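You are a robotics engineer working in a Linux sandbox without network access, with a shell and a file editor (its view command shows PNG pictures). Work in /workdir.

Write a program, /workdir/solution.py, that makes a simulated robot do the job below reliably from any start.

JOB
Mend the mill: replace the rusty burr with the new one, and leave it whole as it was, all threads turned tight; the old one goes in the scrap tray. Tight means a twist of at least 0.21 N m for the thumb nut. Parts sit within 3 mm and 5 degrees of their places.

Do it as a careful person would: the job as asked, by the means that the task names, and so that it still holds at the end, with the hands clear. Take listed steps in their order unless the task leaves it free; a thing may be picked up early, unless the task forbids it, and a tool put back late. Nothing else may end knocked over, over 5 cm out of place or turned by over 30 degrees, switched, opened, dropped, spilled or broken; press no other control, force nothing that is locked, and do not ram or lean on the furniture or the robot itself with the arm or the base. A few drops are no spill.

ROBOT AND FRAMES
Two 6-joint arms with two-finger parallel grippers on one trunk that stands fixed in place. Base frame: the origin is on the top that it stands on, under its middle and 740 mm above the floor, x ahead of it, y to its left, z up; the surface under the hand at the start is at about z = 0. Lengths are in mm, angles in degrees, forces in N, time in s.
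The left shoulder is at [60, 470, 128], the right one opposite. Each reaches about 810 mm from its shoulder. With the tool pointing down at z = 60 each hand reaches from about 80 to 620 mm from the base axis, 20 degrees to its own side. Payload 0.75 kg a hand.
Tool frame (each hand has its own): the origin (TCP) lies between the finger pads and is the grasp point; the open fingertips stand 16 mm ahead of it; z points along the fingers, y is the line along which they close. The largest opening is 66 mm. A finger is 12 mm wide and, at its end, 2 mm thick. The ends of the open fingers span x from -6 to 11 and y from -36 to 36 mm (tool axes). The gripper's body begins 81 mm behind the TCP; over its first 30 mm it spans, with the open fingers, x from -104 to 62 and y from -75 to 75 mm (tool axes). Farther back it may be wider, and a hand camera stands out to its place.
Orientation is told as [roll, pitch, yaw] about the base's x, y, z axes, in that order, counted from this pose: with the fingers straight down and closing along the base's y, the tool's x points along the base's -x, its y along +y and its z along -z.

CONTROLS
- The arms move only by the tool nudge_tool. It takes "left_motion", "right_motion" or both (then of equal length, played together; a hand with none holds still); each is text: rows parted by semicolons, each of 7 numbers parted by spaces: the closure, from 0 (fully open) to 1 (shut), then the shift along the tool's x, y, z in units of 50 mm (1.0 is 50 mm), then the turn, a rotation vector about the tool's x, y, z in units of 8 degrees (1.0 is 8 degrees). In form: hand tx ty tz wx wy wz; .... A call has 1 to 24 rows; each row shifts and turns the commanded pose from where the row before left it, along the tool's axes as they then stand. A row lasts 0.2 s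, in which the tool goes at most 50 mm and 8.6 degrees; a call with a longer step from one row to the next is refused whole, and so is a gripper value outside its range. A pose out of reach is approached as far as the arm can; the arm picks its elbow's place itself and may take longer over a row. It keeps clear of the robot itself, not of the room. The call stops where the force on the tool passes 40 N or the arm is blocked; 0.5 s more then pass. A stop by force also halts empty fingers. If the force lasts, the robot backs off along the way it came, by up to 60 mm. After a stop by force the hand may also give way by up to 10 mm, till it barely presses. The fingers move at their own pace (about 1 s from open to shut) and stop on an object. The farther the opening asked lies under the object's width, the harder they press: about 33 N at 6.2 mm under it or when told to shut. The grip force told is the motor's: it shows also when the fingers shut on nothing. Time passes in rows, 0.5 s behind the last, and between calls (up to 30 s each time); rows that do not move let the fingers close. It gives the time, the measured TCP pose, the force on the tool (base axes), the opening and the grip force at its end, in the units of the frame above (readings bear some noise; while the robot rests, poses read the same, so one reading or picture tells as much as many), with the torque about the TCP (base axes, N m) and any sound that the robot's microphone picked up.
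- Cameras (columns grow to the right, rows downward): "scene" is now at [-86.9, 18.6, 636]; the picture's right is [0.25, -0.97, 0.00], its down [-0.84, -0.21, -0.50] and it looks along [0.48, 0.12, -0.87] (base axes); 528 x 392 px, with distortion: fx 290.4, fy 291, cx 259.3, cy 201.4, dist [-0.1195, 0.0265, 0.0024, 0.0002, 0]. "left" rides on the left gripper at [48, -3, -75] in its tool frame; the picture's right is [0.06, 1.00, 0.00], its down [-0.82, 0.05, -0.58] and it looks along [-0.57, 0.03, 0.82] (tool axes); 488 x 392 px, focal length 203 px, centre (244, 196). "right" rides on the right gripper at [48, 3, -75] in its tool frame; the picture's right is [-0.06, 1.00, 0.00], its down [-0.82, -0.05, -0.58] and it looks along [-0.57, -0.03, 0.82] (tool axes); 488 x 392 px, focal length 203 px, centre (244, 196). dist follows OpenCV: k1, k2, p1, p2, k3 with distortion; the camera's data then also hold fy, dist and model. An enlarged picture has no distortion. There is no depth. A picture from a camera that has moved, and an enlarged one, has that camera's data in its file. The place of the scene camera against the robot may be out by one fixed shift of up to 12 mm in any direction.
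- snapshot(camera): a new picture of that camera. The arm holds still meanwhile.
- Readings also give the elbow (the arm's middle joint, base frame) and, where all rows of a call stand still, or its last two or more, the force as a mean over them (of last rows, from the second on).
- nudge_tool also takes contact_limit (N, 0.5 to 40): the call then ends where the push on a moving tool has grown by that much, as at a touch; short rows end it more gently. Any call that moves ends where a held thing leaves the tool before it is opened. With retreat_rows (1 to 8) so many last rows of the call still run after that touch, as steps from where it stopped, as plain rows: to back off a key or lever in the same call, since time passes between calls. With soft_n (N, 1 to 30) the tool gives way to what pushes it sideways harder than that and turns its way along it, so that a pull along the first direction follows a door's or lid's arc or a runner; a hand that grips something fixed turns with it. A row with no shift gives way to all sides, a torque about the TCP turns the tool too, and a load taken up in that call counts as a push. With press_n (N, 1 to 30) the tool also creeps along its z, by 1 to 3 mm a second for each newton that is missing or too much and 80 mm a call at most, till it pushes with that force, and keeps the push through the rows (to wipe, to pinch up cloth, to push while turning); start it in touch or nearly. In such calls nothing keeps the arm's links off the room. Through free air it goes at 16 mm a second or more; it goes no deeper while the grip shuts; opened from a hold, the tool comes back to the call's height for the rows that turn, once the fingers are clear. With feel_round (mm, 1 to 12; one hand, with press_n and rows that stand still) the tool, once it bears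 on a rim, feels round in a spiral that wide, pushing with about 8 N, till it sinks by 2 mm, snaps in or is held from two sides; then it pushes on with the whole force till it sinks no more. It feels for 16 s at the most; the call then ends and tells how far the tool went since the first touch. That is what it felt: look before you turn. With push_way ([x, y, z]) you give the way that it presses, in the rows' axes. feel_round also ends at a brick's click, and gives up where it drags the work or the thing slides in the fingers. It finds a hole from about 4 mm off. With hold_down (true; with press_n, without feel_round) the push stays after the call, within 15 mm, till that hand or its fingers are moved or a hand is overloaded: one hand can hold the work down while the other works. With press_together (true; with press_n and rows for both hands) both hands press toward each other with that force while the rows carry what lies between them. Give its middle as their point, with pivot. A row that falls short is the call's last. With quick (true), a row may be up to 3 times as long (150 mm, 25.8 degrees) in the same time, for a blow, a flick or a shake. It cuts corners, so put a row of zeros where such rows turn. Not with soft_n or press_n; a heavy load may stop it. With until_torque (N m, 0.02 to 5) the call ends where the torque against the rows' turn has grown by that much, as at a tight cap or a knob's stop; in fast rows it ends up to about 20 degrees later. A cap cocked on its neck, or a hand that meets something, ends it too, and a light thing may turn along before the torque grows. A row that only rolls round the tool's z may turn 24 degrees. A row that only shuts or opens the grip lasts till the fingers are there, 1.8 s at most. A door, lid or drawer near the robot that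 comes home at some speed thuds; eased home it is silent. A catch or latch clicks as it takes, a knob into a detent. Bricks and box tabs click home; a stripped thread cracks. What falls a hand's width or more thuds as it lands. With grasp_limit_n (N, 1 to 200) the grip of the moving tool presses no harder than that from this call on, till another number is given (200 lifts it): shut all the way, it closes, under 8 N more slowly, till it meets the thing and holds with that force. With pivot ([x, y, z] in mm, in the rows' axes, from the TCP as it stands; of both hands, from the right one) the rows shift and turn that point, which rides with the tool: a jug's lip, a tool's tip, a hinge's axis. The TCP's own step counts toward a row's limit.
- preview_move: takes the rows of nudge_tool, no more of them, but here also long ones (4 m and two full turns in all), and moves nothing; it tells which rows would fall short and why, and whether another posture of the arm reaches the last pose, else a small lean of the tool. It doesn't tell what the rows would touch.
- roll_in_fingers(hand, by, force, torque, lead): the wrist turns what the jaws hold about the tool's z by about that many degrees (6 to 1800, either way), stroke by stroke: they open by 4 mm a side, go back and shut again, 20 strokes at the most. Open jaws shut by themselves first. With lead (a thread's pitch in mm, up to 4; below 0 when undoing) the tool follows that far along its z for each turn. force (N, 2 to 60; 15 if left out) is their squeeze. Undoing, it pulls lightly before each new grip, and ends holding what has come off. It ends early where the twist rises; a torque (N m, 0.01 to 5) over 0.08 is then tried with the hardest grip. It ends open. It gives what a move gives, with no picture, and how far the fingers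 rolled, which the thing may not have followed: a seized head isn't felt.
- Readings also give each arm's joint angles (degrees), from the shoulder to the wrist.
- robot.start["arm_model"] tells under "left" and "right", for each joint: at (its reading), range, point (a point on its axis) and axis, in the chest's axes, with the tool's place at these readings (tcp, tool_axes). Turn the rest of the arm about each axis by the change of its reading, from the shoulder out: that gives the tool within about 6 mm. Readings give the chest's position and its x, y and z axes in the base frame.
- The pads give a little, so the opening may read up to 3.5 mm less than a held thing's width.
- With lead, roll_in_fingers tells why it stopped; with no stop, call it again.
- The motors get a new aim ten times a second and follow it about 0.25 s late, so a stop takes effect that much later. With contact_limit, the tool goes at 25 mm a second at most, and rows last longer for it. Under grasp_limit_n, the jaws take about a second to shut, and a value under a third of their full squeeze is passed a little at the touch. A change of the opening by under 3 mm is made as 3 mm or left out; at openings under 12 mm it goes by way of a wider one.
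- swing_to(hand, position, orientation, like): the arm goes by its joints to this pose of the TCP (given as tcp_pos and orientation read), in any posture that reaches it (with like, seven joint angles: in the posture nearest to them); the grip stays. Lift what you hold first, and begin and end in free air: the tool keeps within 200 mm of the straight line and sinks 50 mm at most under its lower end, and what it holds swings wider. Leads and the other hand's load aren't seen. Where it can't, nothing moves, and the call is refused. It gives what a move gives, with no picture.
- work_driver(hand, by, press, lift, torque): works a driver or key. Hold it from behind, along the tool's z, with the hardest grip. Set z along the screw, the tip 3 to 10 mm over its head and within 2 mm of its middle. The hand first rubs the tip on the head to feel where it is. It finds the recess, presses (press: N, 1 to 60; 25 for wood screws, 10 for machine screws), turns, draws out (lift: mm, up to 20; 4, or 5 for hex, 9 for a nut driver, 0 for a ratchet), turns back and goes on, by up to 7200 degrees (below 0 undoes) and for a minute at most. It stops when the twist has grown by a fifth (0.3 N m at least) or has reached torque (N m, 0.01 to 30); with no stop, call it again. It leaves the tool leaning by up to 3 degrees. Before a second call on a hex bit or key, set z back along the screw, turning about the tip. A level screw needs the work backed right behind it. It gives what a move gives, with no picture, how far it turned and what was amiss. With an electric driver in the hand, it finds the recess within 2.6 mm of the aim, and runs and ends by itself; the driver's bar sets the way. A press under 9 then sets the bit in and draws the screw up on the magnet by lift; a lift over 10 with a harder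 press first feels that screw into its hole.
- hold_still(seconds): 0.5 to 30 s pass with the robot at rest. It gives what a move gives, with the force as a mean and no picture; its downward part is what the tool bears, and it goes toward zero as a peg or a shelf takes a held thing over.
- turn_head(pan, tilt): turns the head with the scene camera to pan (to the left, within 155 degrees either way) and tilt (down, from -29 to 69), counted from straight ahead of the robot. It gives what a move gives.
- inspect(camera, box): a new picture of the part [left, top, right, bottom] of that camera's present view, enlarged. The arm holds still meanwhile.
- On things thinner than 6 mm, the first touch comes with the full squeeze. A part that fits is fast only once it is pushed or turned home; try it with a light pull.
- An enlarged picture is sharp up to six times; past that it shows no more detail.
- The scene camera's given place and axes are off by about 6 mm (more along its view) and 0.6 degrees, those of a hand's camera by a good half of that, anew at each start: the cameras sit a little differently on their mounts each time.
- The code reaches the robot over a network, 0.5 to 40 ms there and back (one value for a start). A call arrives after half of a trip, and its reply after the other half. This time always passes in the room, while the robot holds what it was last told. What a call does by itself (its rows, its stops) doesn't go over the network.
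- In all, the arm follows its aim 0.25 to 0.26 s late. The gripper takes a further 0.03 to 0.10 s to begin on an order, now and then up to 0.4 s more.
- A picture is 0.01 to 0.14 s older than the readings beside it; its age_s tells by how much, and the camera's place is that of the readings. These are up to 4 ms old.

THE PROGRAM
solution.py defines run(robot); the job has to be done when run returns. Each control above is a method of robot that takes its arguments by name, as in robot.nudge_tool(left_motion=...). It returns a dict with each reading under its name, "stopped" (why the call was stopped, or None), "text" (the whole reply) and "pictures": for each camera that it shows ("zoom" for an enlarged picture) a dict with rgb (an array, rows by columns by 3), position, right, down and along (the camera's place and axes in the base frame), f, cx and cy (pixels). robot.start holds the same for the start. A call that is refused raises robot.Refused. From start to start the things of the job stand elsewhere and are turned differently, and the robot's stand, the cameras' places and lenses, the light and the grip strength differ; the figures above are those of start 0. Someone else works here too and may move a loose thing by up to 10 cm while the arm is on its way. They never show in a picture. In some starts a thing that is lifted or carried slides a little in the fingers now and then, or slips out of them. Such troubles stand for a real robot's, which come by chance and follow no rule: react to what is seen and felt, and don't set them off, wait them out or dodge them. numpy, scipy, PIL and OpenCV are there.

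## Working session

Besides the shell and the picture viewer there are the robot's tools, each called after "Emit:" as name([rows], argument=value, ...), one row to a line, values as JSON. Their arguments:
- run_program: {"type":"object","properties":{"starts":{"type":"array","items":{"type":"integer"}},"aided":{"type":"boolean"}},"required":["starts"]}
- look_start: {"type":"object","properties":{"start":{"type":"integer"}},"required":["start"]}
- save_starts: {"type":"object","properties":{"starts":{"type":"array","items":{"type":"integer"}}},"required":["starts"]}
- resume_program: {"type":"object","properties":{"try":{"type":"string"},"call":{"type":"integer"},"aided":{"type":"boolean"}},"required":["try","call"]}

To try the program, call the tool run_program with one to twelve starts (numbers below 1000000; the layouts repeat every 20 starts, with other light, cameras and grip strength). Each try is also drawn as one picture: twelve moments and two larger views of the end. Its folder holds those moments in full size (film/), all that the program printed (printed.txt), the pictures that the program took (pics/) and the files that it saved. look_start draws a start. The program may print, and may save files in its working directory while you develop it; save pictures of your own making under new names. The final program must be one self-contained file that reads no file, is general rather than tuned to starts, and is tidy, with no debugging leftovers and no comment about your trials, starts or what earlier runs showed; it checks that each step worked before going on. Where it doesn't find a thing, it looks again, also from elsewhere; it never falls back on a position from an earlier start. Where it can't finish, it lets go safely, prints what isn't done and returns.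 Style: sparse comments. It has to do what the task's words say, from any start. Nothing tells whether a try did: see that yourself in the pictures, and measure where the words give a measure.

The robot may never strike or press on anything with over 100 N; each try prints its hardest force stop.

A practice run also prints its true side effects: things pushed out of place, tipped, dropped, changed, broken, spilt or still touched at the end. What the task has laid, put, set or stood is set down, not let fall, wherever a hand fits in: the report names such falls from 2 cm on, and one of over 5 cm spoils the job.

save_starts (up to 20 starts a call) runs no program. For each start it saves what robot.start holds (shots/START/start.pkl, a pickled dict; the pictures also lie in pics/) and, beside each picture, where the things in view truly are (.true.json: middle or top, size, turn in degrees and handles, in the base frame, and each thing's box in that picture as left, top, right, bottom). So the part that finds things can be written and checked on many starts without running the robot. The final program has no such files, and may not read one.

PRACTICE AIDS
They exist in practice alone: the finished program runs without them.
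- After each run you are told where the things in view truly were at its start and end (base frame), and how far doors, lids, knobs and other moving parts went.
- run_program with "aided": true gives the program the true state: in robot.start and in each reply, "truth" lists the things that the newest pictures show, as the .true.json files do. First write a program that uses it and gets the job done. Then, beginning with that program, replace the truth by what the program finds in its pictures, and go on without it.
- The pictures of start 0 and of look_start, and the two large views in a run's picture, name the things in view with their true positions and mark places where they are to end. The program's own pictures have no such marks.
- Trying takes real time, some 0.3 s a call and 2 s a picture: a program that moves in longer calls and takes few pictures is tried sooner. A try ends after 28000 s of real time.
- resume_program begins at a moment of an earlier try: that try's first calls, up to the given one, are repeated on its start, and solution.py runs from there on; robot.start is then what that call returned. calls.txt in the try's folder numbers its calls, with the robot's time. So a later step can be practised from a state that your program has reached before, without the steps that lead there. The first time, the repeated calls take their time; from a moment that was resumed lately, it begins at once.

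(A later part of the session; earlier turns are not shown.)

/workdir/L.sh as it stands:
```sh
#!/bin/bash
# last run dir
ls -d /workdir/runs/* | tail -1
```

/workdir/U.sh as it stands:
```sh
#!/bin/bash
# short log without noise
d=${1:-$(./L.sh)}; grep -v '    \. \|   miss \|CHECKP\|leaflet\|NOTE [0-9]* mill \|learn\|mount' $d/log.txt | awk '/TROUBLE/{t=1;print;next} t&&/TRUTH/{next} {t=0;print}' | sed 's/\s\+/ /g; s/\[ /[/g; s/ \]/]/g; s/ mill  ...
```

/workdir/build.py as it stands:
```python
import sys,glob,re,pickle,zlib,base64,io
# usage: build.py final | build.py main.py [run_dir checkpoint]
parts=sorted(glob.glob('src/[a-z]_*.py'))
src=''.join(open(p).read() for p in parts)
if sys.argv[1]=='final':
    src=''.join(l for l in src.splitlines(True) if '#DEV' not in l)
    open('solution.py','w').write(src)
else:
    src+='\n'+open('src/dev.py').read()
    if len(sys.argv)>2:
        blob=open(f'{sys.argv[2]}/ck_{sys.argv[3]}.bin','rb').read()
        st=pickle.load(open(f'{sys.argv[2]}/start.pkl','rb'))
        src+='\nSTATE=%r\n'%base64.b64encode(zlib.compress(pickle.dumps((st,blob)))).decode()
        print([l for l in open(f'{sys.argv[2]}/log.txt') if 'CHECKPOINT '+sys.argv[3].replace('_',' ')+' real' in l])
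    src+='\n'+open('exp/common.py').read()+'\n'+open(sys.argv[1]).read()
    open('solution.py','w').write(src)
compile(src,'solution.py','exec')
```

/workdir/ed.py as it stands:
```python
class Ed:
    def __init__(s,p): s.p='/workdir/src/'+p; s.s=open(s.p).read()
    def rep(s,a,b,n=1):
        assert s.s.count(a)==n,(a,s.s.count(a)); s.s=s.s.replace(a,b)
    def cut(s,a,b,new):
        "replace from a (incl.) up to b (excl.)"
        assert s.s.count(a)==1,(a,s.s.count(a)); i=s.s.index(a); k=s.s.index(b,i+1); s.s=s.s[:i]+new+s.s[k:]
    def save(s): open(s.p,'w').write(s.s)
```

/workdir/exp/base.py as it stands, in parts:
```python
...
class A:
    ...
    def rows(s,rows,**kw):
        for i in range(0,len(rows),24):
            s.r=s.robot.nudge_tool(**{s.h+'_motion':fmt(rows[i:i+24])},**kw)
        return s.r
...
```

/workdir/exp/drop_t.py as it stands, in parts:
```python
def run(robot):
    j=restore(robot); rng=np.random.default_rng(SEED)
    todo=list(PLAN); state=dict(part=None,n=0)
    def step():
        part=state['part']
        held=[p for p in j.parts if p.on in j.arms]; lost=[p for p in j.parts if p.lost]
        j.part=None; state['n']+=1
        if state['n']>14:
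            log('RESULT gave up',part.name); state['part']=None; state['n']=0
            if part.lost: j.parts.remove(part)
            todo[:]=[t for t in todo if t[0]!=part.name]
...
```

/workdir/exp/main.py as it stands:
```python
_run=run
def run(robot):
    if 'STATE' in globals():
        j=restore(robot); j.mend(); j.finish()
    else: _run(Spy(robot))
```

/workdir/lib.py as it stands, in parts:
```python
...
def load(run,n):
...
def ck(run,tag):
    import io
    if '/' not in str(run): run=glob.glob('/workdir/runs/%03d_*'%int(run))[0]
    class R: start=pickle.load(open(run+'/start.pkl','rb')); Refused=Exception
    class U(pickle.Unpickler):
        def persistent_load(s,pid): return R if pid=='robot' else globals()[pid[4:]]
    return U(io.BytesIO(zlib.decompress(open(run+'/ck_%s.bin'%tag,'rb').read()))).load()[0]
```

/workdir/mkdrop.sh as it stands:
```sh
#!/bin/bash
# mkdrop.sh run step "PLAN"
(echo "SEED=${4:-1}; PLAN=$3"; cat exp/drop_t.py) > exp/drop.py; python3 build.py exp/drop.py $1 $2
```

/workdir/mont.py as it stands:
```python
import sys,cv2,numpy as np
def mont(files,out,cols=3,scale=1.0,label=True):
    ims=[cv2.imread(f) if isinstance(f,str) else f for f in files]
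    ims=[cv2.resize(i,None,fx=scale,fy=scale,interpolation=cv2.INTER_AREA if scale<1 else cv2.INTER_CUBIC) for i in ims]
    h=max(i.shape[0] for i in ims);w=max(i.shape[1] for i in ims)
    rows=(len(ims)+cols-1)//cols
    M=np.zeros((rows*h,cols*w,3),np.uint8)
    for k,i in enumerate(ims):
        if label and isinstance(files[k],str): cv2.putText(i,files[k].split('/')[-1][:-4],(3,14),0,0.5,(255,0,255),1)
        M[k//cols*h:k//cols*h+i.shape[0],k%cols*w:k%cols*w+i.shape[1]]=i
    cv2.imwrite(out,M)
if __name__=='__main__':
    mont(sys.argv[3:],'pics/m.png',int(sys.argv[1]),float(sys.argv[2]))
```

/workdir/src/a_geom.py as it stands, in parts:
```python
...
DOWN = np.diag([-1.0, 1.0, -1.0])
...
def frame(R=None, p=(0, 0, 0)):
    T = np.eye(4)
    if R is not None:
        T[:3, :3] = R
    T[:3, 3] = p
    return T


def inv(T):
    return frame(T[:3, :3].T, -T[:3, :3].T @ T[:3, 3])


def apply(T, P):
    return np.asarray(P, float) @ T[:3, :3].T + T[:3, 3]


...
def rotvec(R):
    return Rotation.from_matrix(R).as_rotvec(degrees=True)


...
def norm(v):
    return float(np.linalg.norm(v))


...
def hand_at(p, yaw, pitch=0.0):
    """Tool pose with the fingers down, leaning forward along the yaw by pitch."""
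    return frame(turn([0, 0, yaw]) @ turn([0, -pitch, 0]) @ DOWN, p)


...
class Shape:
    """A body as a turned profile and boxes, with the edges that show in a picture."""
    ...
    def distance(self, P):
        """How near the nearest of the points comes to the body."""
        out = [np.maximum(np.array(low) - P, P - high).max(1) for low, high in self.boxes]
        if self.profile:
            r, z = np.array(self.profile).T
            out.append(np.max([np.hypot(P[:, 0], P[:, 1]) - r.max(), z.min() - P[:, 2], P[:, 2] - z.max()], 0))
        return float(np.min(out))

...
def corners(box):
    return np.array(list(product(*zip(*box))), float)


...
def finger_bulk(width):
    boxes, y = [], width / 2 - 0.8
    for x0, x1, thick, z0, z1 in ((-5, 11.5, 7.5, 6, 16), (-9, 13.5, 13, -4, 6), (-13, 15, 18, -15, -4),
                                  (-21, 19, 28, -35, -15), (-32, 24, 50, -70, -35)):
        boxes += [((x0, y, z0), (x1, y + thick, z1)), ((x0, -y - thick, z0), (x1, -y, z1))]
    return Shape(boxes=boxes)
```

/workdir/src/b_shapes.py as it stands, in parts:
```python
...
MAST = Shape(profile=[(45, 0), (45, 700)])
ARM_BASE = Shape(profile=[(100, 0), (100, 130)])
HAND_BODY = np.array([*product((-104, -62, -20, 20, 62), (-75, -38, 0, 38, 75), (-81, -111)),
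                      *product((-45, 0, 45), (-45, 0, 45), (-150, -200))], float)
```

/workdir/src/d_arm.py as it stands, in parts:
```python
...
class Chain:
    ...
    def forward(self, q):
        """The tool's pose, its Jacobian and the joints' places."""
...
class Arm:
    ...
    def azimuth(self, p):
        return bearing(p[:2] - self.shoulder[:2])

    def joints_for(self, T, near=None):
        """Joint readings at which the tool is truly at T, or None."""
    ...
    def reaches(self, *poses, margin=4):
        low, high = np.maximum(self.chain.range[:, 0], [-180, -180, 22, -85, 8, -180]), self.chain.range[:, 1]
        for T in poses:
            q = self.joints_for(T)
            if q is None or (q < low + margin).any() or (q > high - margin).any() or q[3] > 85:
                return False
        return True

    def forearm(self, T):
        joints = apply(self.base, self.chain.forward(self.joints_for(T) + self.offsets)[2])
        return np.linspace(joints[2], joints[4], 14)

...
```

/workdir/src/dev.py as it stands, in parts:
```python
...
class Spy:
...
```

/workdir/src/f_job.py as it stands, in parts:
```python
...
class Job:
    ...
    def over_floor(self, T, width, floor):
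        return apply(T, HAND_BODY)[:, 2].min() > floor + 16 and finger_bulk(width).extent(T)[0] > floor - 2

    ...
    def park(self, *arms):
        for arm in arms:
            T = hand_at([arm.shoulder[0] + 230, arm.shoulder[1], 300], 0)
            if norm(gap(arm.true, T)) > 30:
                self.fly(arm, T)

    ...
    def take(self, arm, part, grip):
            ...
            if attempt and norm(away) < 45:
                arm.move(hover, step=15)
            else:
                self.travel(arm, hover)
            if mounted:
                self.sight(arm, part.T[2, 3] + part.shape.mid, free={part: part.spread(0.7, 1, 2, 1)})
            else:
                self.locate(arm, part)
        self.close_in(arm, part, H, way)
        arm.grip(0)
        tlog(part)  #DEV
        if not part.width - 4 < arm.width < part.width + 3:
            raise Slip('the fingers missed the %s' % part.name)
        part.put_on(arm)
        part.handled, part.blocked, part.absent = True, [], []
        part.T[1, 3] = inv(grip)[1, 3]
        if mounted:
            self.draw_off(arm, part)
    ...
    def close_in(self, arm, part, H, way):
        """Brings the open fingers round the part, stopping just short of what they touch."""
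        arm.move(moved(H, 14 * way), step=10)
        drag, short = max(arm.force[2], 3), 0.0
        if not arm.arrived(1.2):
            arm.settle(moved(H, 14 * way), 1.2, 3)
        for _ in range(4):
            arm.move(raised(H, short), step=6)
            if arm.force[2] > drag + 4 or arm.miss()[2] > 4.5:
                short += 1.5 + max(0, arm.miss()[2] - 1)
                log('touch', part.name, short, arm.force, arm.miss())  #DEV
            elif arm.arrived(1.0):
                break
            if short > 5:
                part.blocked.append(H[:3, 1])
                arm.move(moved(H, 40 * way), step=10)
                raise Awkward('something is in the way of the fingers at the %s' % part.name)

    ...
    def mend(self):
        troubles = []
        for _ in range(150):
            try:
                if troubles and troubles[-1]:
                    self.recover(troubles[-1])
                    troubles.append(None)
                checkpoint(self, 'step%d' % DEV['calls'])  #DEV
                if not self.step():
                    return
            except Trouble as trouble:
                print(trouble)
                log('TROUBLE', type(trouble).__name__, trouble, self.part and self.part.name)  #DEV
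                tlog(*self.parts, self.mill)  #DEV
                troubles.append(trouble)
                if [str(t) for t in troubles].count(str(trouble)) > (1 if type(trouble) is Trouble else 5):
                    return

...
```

```bash
cd /workdir && cat > exp/probe.py <<'E'
def run(robot):
    j=Job(Spy(robot)); rng=np.random.default_rng(0); out=[]
    j.park(*j.arms)
    while len(out)<900:
        arm=j.arms[len(out)%2]
        xy=rng.uniform([-60,-60],[520,650]); xy[1]*=np.sign(arm.shoulder[1]); h=rng.choice([25,25,70,130,220])
        T=hand_at([*xy,h],arm.azimuth(xy)+rng.uniform(-180,180),rng.uniform(-65,65))
        if not j.over_floor(T,60,0) or not arm.reaches(T): continue
        q=arm.joints_for(T); rows=[]; last=arm.aim
        for t in (.25,.5,.75,1):
            P=arm.chain.forward(arm.q+(q-arm.q)*t)[0]; s=inv(last)@P; last=P
            rows.append([0,*s[:3,3]/50,*rotvec(s[:3,:3])/8])
        try: r=robot.preview_move(**{arm.hand+'_motion':'; '.join(' '.join('%.5f'%v for v in row) for row in rows)})['text']
        except robot.Refused as e: r='REFUSED '+str(e)
        out.append((arm.hand,T,q,r))
    pickle.dump(out,open('probe.pkl','wb'))
E
python3 build.py exp/probe.py
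```

```text
(no output)
```

Emit:
run_program(starts=[4], aided=true)

```text
start 4: the program ran to its end; ended at 19 s after 901 calls; force stops 0; side effects: none; picture: runs/037_start4/film.png
truly, at the start (base frame, mm): coffee mill middle [208.0, -21.0, 99.0], turned -67.0 degrees; new burr middle [292.0, 152.0, 23.0], turned 14.0 degrees; ring burr middle [208.0, -21.0, 110.0], turned -67.0 degrees; bean hopper middle [208.0, -21.0, 145.0], turned -67.0 degrees; mill crank middle [224.0, -60.0, 196.0], turned -67.0 degrees; thumb nut middle [208.0, -21.0, 196.0], turned -67.0 degrees; rusty burr middle [208.0, -21.0, 111.0], turned -67.0 degrees; mill scrap top [340.0, -211.0, 4.0], turned -71.0 degrees; scrap tray middle [340.0, -211.0, 12.0], turned -71.0 degrees; coffee mill leaflet middle [556.0, -159.0, 133.0], turned -96.0 degrees; spare part board middle [295.0, 170.0, 5.0], turned -90.0 degrees
truly, at the end (base frame, mm): coffee mill middle [208.0, -21.0, 99.0], turned -67.0 degrees; new burr middle [292.0, 152.0, 23.0], turned 14.0 degrees; ring burr middle [208.0, -21.0, 110.0], turned -67.0 degrees; bean hopper middle [208.0, -21.0, 145.0], turned -67.0 degrees; mill crank middle [224.0, -60.0, 196.0], turned -67.0 degrees; thumb nut middle [208.0, -21.0, 196.0], turned -67.0 degrees; rusty burr middle [208.0, -21.0, 111.0], turned -67.0 degrees; mill scrap top [340.0, -211.0, 4.0], turned -71.0 degrees; small yellow t-shirt middle [348.0, -611.0, 32.0], its own corners (two of the hem, then the upper outer ends) [[269.0, -615.0, 1.0], [341.0, -607.0, 1.0], [397.0, -709.0, 1.0], [293.0, -534.0, 1.0]], the middle of its top edge [432.0, -634.0, 5.0], 21% lying open; scrap tray middle [340.0, -211.0, 12.0], turned -71.0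 degrees; spare part board middle [295.0, 170.0, 5.0], turned -90.0 degrees
```

```bash
cd /workdir && cat > tt.py <<'E'
from lib import *
import re
from collections import Counter
o=pickle.load(open(sorted(glob.glob('runs/0*/probe.pkl'))[-1],'rb'))
for k,v in Counter(re.sub(r'[\d.]+','#',x[3])[:230] for x in o).most_common(8): print(v,repr(k))
E
python3 tt.py
```

```text
752 'every row is in reach'
40 "left hand would fall short: row # (row #: the arm would meet the robot's body; short by # mm and # degrees; no clear posture reaches the last pose from here)"
33 "right hand would fall short: row # (row #: the arm would meet the robot's body; short by # mm and # degrees; no clear posture reaches the last pose from here)"
16 "right hand would fall short: row #, # (row #: the arm would meet the robot's body; short by # mm and # degrees; no clear posture reaches the last pose from here)"
6 "right hand would fall short: row # (row #: the arm would meet the robot's body; short by # mm and # degrees; no clear posture reaches the last pose from here; it does with the tool turned by [#, #, #] degrees about the base axes)"
6 "left hand would fall short: row # (row #: the arm would meet the robot's body; short by # mm and # degrees; no clear posture reaches the last pose from here; it does with the tool turned by [-#, #, -#] degrees about the base axes)"
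6 "right hand would fall short: row # (row #: the arm would meet the robot's body; short by # mm and # degrees; no clear posture reaches the last pose from here; it does with the tool turned by [#, #, -#] degrees about the base axes)"
5 "left hand would fall short: row # (row #: the arm would meet the robot's body; short by # mm and # degrees; no clear posture reaches the last pose from here; it does with the tool turned by [-#, #, #] degrees about the base axes)"
```

```bash
cd /workdir && cat > tt.py <<'E'
from lib import *
import re
o=pickle.load(open(sorted(glob.glob('runs/0*/probe.pkl'))[-1],'rb'))
j=ck('runs/037_start4','x') if 0 else ck('runs/031_start4','step0')
A={a.hand:a for a in j.arms}; rows=[]
for h,T,q,r in o:
    a=A[h]; body=apply(T,HAND_BODY); pts=np.vstack([body]+[apply(T,corners(b)) for b in finger_bulk(60).boxes])
    mast=MAST.distance(pts); base=ARM_BASE.distance(pts-np.r_[a.shoulder[:2],0]); fa=MAST.distance(a.forearm(T))
    J=a.chain.forward(q)[2]; cam=apply(T,[48,0,-75]); 
    rows.append(('short' in r,mast,base,fa,*q,norm(J[4][:2]-a.shoulder[:2]),J[4][2],cam[2],apply(T,[100,0,-100])[2],body[:,2].min()))
R=np.array(rows); ok=(R[:,1]>4)&(R[:,2]>4)&(R[:,3]>55)
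print(ok.sum(),R[ok,0].sum()); np.set_printoptions(precision=0,linewidth=200)
print('mast base fore q1..6 wristR wristZ camz x bodyz'); B=R[ok&(R[:,0]>0)]; print(B[np.argsort(B[:,1])][:,1:].astype(int))
E
python3 tt.py
```

```text
670 1.0
mast base fore q1..6 wristR wristZ camz x bodyz
[[  12  227  154 -122   23   85   31   95   51  458  283  218  270  125]]
```

```bash
cd /workdir && cat >> tt.py <<'E'
a=A['right']; T=frame(Rotation.from_euler('xyz',[2.2,-53.7,126.1],degrees=True).as_matrix()@DOWN,[168,-280,50]); q=a.joints_for(T)
body=apply(T,HAND_BODY); J=a.chain.forward(q)[2]
print(MAST.distance(body),ARM_BASE.distance(body-np.r_[a.shoulder[:2],0]),q,J, body[:,2].min())
print('near'); k=np.argsort(R[:,10]+R[:,11])[:14]; print(R[k].astype(int))
E
python3 tt.py | tail -26
```

```text
670 1.0
mast base fore q1..6 wristR wristZ camz x bodyz
[[  12  227  154 -122   23   85   31   95   51  458  283  218  270  125]]
282.9233541569145 27.796055643130146 [  17.    1.  148.   53.   69. -148.] [[  60. -470.   80.]
 [  60. -470.  128.]
 [ 123. -451.  427.]
 [ 220. -420.  254.]
 [ 269. -405.  168.]
 [ 216. -340.  106.]] 46.24571189784887
near
[[   1  311  -58  401  120  -70  173    2   92    8   30  217  110  148   74]
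 [   1  300  -38  428  -10  -85  167  -12   75   29    3  250  117  118  116]
 [   1  429  -59  437  -55   -9  170  -44   63  163  106  149   34    9   27]
 [   1  343  -58  298   37  -68  171    1   73  151   34  224  102  131   99]
 [   1  315  -61  339  -39  -38  173   10   79 -167   73  188   58   49   55]
 [   1  216  -35  376  -85  -57  171  -47   49   82   53  217   92   75   87]
 [   1  318  -59  351 -143   -6  167  -41   65  164  125  149   34    8   26]
 [   1  352  -45  390  -37  -30  170   65   63 -134   91  186   74   46   66]
 [   1  260  -51  381  139  -49  170  -21   62  -75   67  213  111  151   67]
 [   1  386  -61  310 -127  -56  169    2   69   35   58  224  102  130   99]
 [   1  253  -45  358  109  -47  170  -51   63  110   71  212   89   71   84]
 [   1  418  -59  382 -146  -42  169   52   66   59   79  207  156  211   50]
 [   1  319  -53  360  122  -44  169   30   89   36   76  211  156  211   53]
 [   1  420  -53  248  -71  -48  169  -15   63  -71   72  218  109  146   78]]
```

```bash
cd /workdir && cat > /tmp/e1.py <<'E'
from ed import Ed
e=Ed('b_shapes.py')
e.rep("ARM_BASE = Shape(profile=[(100, 0), (100, 130)])","ARM_BASE = Shape(profile=[(118, 0), (118, 150)])")
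e.save()
e=Ed('f_job.py')
e.rep("                part.blocked.append(H[:3, 1])\n","")
e.rep("        self.close_in(arm, part, H, way)\n","        part.blocked.append(H[:3, 1])\n        self.close_in(arm, part, H, way)\n")
e.rep("> (1 if type(trouble) is Trouble else 5)","> (2 if type(trouble) is Trouble else 5)")
e.save()
E
python3 /tmp/e1.py; sed -i "s/state=dict(part=None,n=0)/state=dict(part=next((p for p in j.parts if p.name==globals().get('FIRST')),None),n=0)/" exp/drop_t.py; sed -i 's/PLAN=$3"/PLAN=$3; FIRST=\\"$5\\""/' mkdrop.sh; ./mkdrop.sh runs/036_start4 step380 "[('ring burr',90,30),('hopper',70,80),('crank',60,80),('thumb nut',70,60)]" 5 "ring burr"; head -1 exp/drop.py
```

```text
['[380] CHECKPOINT step380 real 323\n']
SEED=5; PLAN=[('ring burr',90,30),('hopper',70,80),('crank',60,80),('thumb nut',70,60)]; FIRST="ring burr"
```

Emit:
resume_program(try="036_start4", call=380, aided=true)

```text
start 4: the program ran to its end; ended at 1107 s after 225 calls; force stops 0; side effects: mill hopper is still touched; picture: runs/038_start4/film.png
truly, at the start (base frame, mm): coffee mill middle [208.0, -21.0, 99.0], turned -67.0 degrees; new burr middle [292.0, 152.0, 23.0], turned 14.0 degrees; ring burr middle [208.0, -21.0, 110.0], turned -67.0 degrees; bean hopper middle [208.0, -21.0, 145.0], turned -67.0 degrees; mill crank middle [224.0, -60.0, 196.0], turned -67.0 degrees; thumb nut middle [208.0, -21.0, 196.0], turned -67.0 degrees; rusty burr middle [208.0, -21.0, 111.0], turned -67.0 degrees; mill scrap top [340.0, -211.0, 4.0], turned -71.0 degrees; scrap tray middle [340.0, -211.0, 12.0], turned -71.0 degrees; coffee mill leaflet middle [556.0, -159.0, 133.0], turned -96.0 degrees; spare part board middle [295.0, 170.0, 5.0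], turned -90.0 degrees
truly, at the end (base frame, mm): coffee mill middle [208.0, -21.0, 99.0], turned -67.0 degrees; new burr middle [29.0, 183.0, 14.0], turned 19.0 degrees; ring burr middle [463.0, -510.0, 17.0], turned -24.0 degrees; bean hopper middle [313.0, -454.0, 73.0], turned -4.0 degrees; mill crank middle [139.0, -232.0, 18.0], turned 68.0 degrees; thumb nut middle [44.0, -178.0, 8.0], turned -123.0 degrees; rusty burr middle [339.0, -209.0, 18.0], turned -109.0 degrees; mill scrap top [340.0, -211.0, 4.0], turned -71.0 degrees; small yellow t-shirt middle [348.0, -611.0, 32.0], its own corners (two of the hem, then the upper outer ends) [[269.0, -615.0, 1.0], [341.0, -607.0, 1.0], [397.0, -709.0, 1.0], [293.0, -534.0, 1.0]], the middle of its top edge [432.0, -634.0, 5.0], 21% lying open; scrap tray middle [340.0, -211.0, 12.0], turned -71.0 degrees; coffee mill leaflet middle [556.0, -159.0, 133.0], turned -96.0 degrees; spare part board middle [295.0, 170.0, 5.0], turned -90.0 degrees
the hopper is not where it was
the hopper was not found
no room to lay down the hopper
no room to lay down the hopper
no room to lay down the hopper
no room to lay down the hopper
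Not done: the new burr is not in its place; the ring burr is not in its place; the hopper is not in its place; the crank is not in its place; the thumb nut is not in its place; the thumb nut is not tight
```

```bash
cd /workdir && ./U.sh | head -100
```

```text
[384] NOTE 41 locate ring burr 0.75 [157.98 -268.93 33.29] 179.06
[388] TRUTH ring burr [160.0, -280.0, 17.0] 73.00 180
[394] held ring burr 0.74 [-0.26 0.04 -0.86 0.03 1.02 -0.04] at [-11.77 0.04 -4.83]
[401] down ring burr [25.36 -235.24 27.71] 89.90
[403] TRUTH ring burr [32.0, -262.0, 27.0] 0.00 90
[407] NOTE 42 locate ring burr 0.78 [29.65 -235.26 26.5] 89.62
[413] TRUTH ring burr [32.0, -261.0, 27.0] -1.00 89
[418] held ring burr 0.75 [-0.25 0.13 -0.07 -0.01 0.86 -0.02] at [-12.7 0.13 11.5]
[426] down ring burr [0.4 -246.66 13.92] 31.75
[428] TRUTH ring burr [12.0, -246.0, 17.0] -78.00 0
[432] NOTE 43 locate ring burr 0.82 [9.82 -236.27 0.29] 0.72
[435] NOTE 44 locate ring burr 0.82 [9.64 -236.42 0.17] 0.69
[439] TRUTH ring burr [12.0, -246.0, 17.0] -77.00 0
[440] RESULT ok ring burr 6
[446] DROPPED ring burr 1.37 30
[452] NOTE 46 recognise ring burr 0.91 [392.9 -72.01 -2.54] 0.24 
[452] TRUTH ring burr [394.0, -82.0, 17.0] 16.00 0
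[456] NOTE 47 locate ring burr 0.81 [391.5 -71.75 -0.04] 0.67
[464] TRUTH ring burr [394.0, -82.0, 17.0] 16.00 0
[465] RESULT ok ring burr 3
[469] held ring burr 0.82 [0.38 -0.07 -0.25 -0.11 0.17 0.05] at [12.42 -0.07 24.31]
[475] down ring burr [459.88 -499.03 1.59] 0.17
[477] TRUTH ring burr [463.0, -510.0, 17.0] -24.00 0
[480] NOTE 48 locate hopper 0.45 [299.92 -380.41 -0.07] 1.30
[480] NOTE 49 recognise hopper 0.86 [299.91 -380.68 0.21] 1.18 
[481] NOTE 50 locate hopper 0.39 [300.02 -380.62 0.06] 1.20
[484] NOTE 51 locate hopper 0.14 [321.49 -354.19 -6.72] 4.26
[484] NOTE 52 recognise hopper 0.29 [239.71 -364.2 72.02] 147.48 [(np.float64(0.06), 95), (np.float64(0.29), 147), (np.float64(0.1
[484] TROUBLE Awkward the hopper is not where it was hopper
[489] NOTE 54 recognise hopper 0.85 [224.97 -337.6 -1.16] 0.43 
[489] TRUTH hopper [227.0, -346.0, 26.0] -116.00 0
[492] NOTE 55 locate hopper 0.85 [224.77 -335.52 0.23] 0.89
[496] TRUTH hopper [228.0, -346.0, 26.0] -116.00 0
[498] held hopper 0.75 [-0.64 0.33 0. -0.36 -0.4 -0.] at [1.71 50.83 53.64]
[498] RESULT ok hopper 4
[501] held hopper 0.71 [0.3 -0.2 0.22 0.22 0.35 -0.] at [2. 50.63 53.87]
[505] DROPPED hopper 59.72 80
[511] NOTE 57 recognise hopper 0.18 [165.2 -3.34 160.9] 153.73 [(np.float64(0.14), 148), (np.float64(-0.09), 167), (np.float64(0.1
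[512] NOTE 58 recognise hopper -0.17 [185.47 -35.66 25.13] 47.26 [(-0.3, 150), (-0.25, 23), (-0.3, 151), (-0.3, 149), (-0.3, 150),
[513] NOTE 59 recognise hopper 0.13 [259.88 159.9 13.08] 11.40 [(np.float64(0.08), 119), (np.float64(0.1), 64), (np.float64(0.13),
[516] NOTE 60 recognise hopper 0.17 [169.05 -2.98 165.7] 154.26 [(np.float64(0.17), 154), (np.float64(-0.09), 166), (np.float64(0.
[517] NOTE 61 recognise hopper 0.13 [255.44 158.89 14.38] 14.23 [(np.float64(0.08), 117), (np.float64(0.1), 64), (np.float64(0.12)
[520] NOTE 62 recognise hopper -0.19 [225.87 18.96 15.98] 23.53 [(-0.3, 148), (np.float64(-0.25), 150), (np.float64(-0.24), 155), 
[521] NOTE 63 recognise hopper 0.38 [-271.81 -197.85 33.36] 69.47 [(np.float64(0.11), 88), (np.float64(0.22), 119), (np.float64(0.
[524] NOTE 64 recognise hopper 0.15 [258.69 155.8 70.49] 117.71 [(np.float64(0.15), 118), (np.float64(0.1), 65), (np.float64(0.09)
[527] NOTE 65 recognise hopper -0.17 [123.95 -17.53 6.43] 5.79 [(np.float64(-0.24), 156), (np.float64(-0.23), 155), (np.float64(-0
[528] NOTE 66 recognise hopper 0.35 [-295.16 -220.13 36.55] 68.07 [(np.float64(0.25), 82), (np.float64(0.07), 91), (np.float64(0.1
[531] NOTE 67 recognise hopper 0.20 [181.14 -21.65 13.19] 18.36 [(np.float64(-0.22), 44), (-0.3, 151), (-0.3, 150), (np.float64(0.
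[532] NOTE 68 recognise hopper 0.15 [258.49 150.27 15.47] 19.28 [(np.float64(0.06), 117), (np.float64(0.08), 68), (np.float64(0.15
[535] NOTE 69 recognise hopper 0.15 [275.01 25.33 163.27] 122.62 [(np.float64(0.11), 90), (np.float64(0.11), 44), (np.float64(0.15
[536] NOTE 70 recognise hopper 0.41 [511.96 594.97 15.67] 22.71 [(np.float64(0.16), 46), (0.41, 23), (0.33, 26), (np.float64(0.09)
[537] NOTE 71 recognise hopper 0.39 [509.38 589.88 16.54] 22.74 
[540] NOTE 72 recognise hopper 0.15 [206.68 -33.81 159.19] 152.04 [(np.float64(-0.16), 149), (np.float64(-0.16), 172), (np.float64
[541] NOTE 73 recognise hopper 0.18 [278.31 139.36 6.02] 3.55 
[542] NOTE 74 recognise hopper 0.34 [544.41 600.08 15.27] 21.82 [(np.float64(0.2), 48), (np.float64(0.33), 25), (0.34, 22), (np.fl
[545] NOTE 75 recognise hopper 0.17 [265.62 145.93 15.27] 18.32 [(np.float64(0.11), 67), (np.float64(0.17), 21), (np.float64(0.17)
[546] NOTE 76 recognise hopper 0.40 [518.08 676.99 14.32] 21.63 [(np.float64(0.19), 48), (np.float64(0.14), 122), (np.float64(0.16
[547] NOTE 77 recognise hopper 0.09 [730.86 811.25 51.89] 88.46 [(np.float64(0.08), 66), (np.float64(0.08), 86), (np.float64(0.08)
[550] NOTE 78 recognise hopper 0.15 [194.38 -51.73 148.06] 177.32 [(np.float64(0.14), 64), (np.float64(0.15), 177), (np.float64(0.
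[551] NOTE 79 recognise hopper 0.40 [579.42 591.3 14.57] 20.11 [(np.float64(0.4), 20), (np.float64(0.21), 24), (np.float64(0.14), 
[552] NOTE 80 recognise hopper 0.25 [602.26 553.07 2.91] 3.05 [(np.float64(0.18), 21), (np.float64(0.12), 90), (np.float64(0.15), 
[555] NOTE 81 recognise hopper 0.21 [185.66 -50.22 117.34] 46.67 [(np.float64(0.14), 90), (np.float64(-0.15), 177), (np.float64(-0
[558] NOTE 82 recognise hopper 0.47 [505. 624.94 14.97] 22.74 
[561] NOTE 83 recognise hopper 0.53 [305.54 -419.03 23.82] 62.27 
[565] NOTE 84 recognise hopper 0.15 [203.19 -6.18 92.72] 4.30 [(np.float64(0.11), 121), (np.float64(0.1), 87), (np.float64(-0.17),
[568] NOTE 85 recognise hopper 0.13 [226.82 -16.95 92.13] 4.20 [(np.float64(0.11), 46), (np.float64(0.12), 145), (np.float64(0.08)
[573] NOTE 86 recognise hopper 0.21 [-130.38 -318.95 73.21] 121.78 [(np.float64(0.2), 22), (np.float64(0.15), 69), (np.float64(0.1
[576] NOTE 87 recognise hopper 0.16 [163.3 -62.94 148.44] 90.44 [(np.float64(0.16), 90), (np.float64(0.14), 21), (np.float64(0.07)
[577] NOTE 88 recognise hopper 0.24 [-243.32 -427.14 74.69] 149.38 [(np.float64(0.14), 149), (np.float64(0.09), 71), (np.float64(0
[580] NOTE 89 recognise hopper 0.19 [268.95 205.99 7.12] 18.46 [(np.float64(0.05), 123), (np.float64(0.13), 63), (np.float64(0.16)
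[582] TROUBLE Trouble the hopper was not found None
[588] NOTE 91 recognise hopper 0.13 [262.15 150.99 12.14] 18.99 [(np.float64(0.1), 116), (np.float64(0.08), 67), (np.float64(0.13)
[589] NOTE 92 recognise hopper 0.19 [181.84 -12.9 13.32] 17.81 [(-0.3, 44), (np.float64(0.19), 18), (-0.3, 150), (np.float64(0.14)
[590] NOTE 93 recognise hopper 0.78 [301.97 -416.39 31.47] 60.04 
[590] TRUTH hopper [310.0, -451.0, 40.0] -5.00 60
[594] NOTE 94 locate hopper 0.83 [303.48 -419.44 27.06] 59.72
[597] NOTE 95 locate hopper 0.84 [303.7 -419.46 27.2] 59.83
[603] TRUTH hopper [309.0, -452.0, 40.0] -4.00 60
[604] TROUBLE Trouble no room to lay down the hopper hopper
[604] TROUBLE Trouble no room to lay down the hopper hopper
[604] TROUBLE Trouble no room to lay down the hopper hopper
```

```bash
cd /workdir && d=runs/038_start4; ls $d/pics | grep -c png; ls $d/pics | grep scene.png | head -12 | tr '\n' ' '; ls $d/*.bin | xargs -n1 basename | tr '\n' ' '; f=($(ls $d/pics/*scene.png)); python3 mont.py 3 1 $d/n048_0*.jpg $d/n048_1*.jpg $d/n083_0*.jpg ${f[2]} ${f[3]} ${f[4]}
```

```text
99
502_scene.png 504_scene.png 540_scene.png 542_scene.png 562_scene.png 564_scene.png 569_scene.png 573_scene.png 577_scene.png 580_scene.png 584_scene.png 640_scene.png ck_step380.bin ck_step389.bin ck_step403.bin ck_step414.bin ck_step428.bin ck_step440.bin ck_step446.bin ck_step452.bin ck_step465.bin ck_step477.bin ck_step484.bin ck_step489.bin ck_step498.bin ck_step505.bin ck_step582.bin ck_step590.bin ck_step604.bin 
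```

View /workdir/pics/m.png

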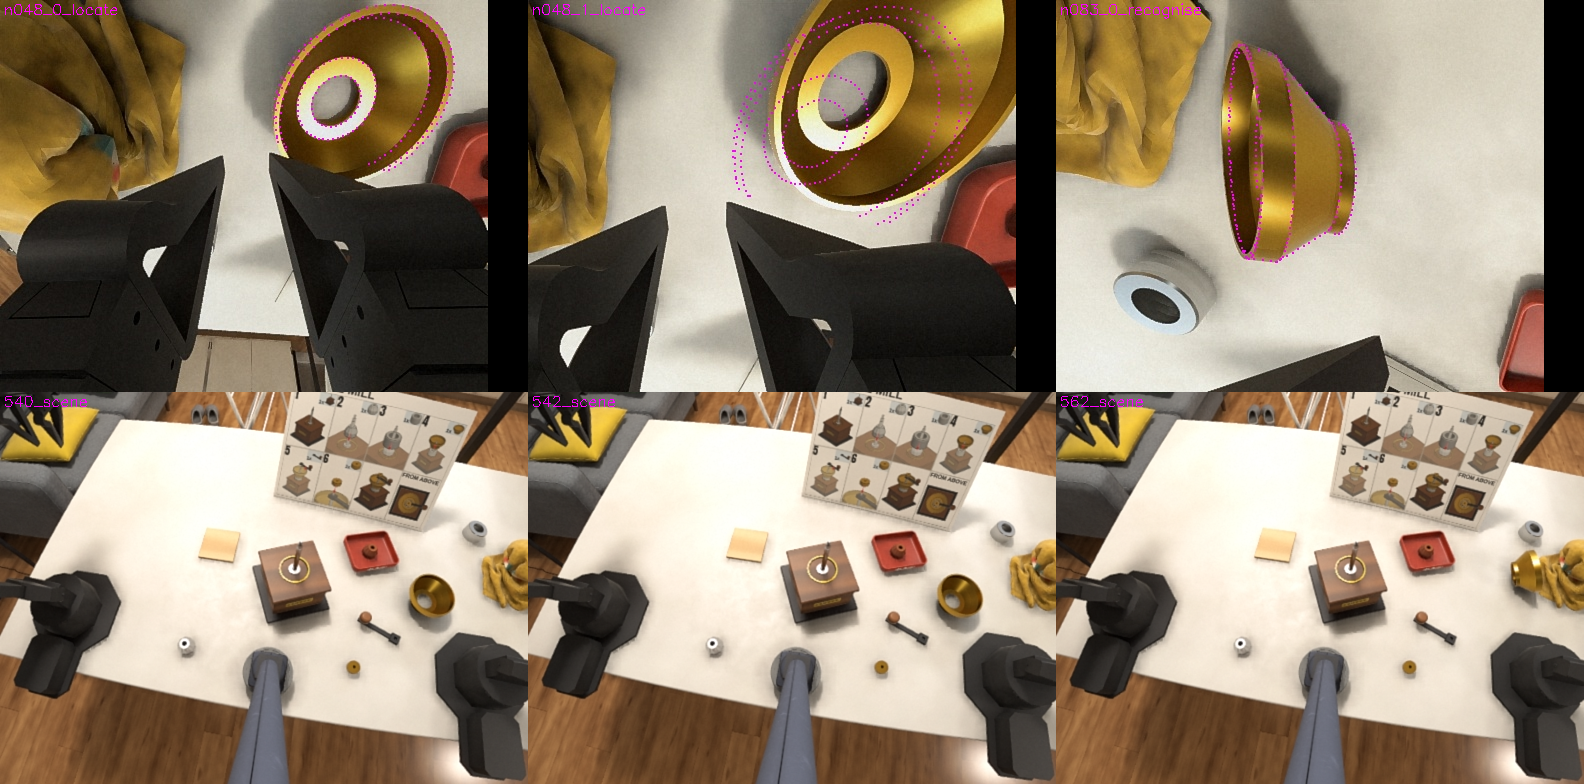

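```bash
cd /workdir && ls && wc -l src/*.py && cat build.py && ls runs | tail -8
```

```text
L.sh
S.sh
T.sh
U.sh
b1.py
b2.py
b3.py
bench.pkl
bench_out.pkl
build.py
cal.pkl
cs.pkl
ed.py
exp
geo1.py
geo2.py
geo3.py
geo4.py
kin.py
lib.py
miss.py
mkdrop.sh
mont.py
pics
raw.py
runs
seg.py
shapes.py
shots
solution.py
src
src_old1
src_old2
src_old3
src_old4
start0
t1.py
t10.py
t11.py
t12.py
t13.py
t14.py
t15.py
t16.py
t17.py
t2.py
t3.py
t4.py
t5.py
t6.py
t7.py
t8.py
t9.py
tt.py
vis.py
  225 src/a_geom.py
   42 src/b_shapes.py
  243 src/c_vision.py
  280 src/d_arm.py
   70 src/dev.py
   55 src/e_table.py
  916 src/f_job.py
 1831 total
import sys,glob,re,pickle,zlib,base64,io
# usage: build.py final | build.py main.py [run_dir checkpoint]
parts=sorted(glob.glob('src/[a-z]_*.py'))
src=''.join(open(p).read() for p in parts)
if sys.argv[1]=='final':
    src=''.join(l for l in src.splitlines(True) if '#DEV' not in l)
    open('solution.py','w').write(src)
else:
    src+='\n'+open('src/dev.py').read()
    if len(sys.argv)>2:
        blob=open(f'{sys.argv[2]}/ck_{sys.argv[3]}.bin','rb').read()
        st=pickle.load(open(f'{sys.argv[2]}/start.pkl','rb'))
        src+='\nSTATE=%r\n'%base64.b64encode(zlib.compress(pickle.dumps((st,blob)))).decode()
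        print([l for l in open(f'{sys.argv[2]}/log.txt') if 'CHECKPOINT '+sys.argv[3].replace('_',' ')+' real' in l])
    src+='\n'+open('exp/common.py').read()+'\n'+open(sys.argv[1]).read()
    open('solution.py','w').write(src)
compile(src,'solution.py','exec')
031_start9
032_start4
033_start4
034_start4
035_start4
036_start4
037_start4
038_start4
```

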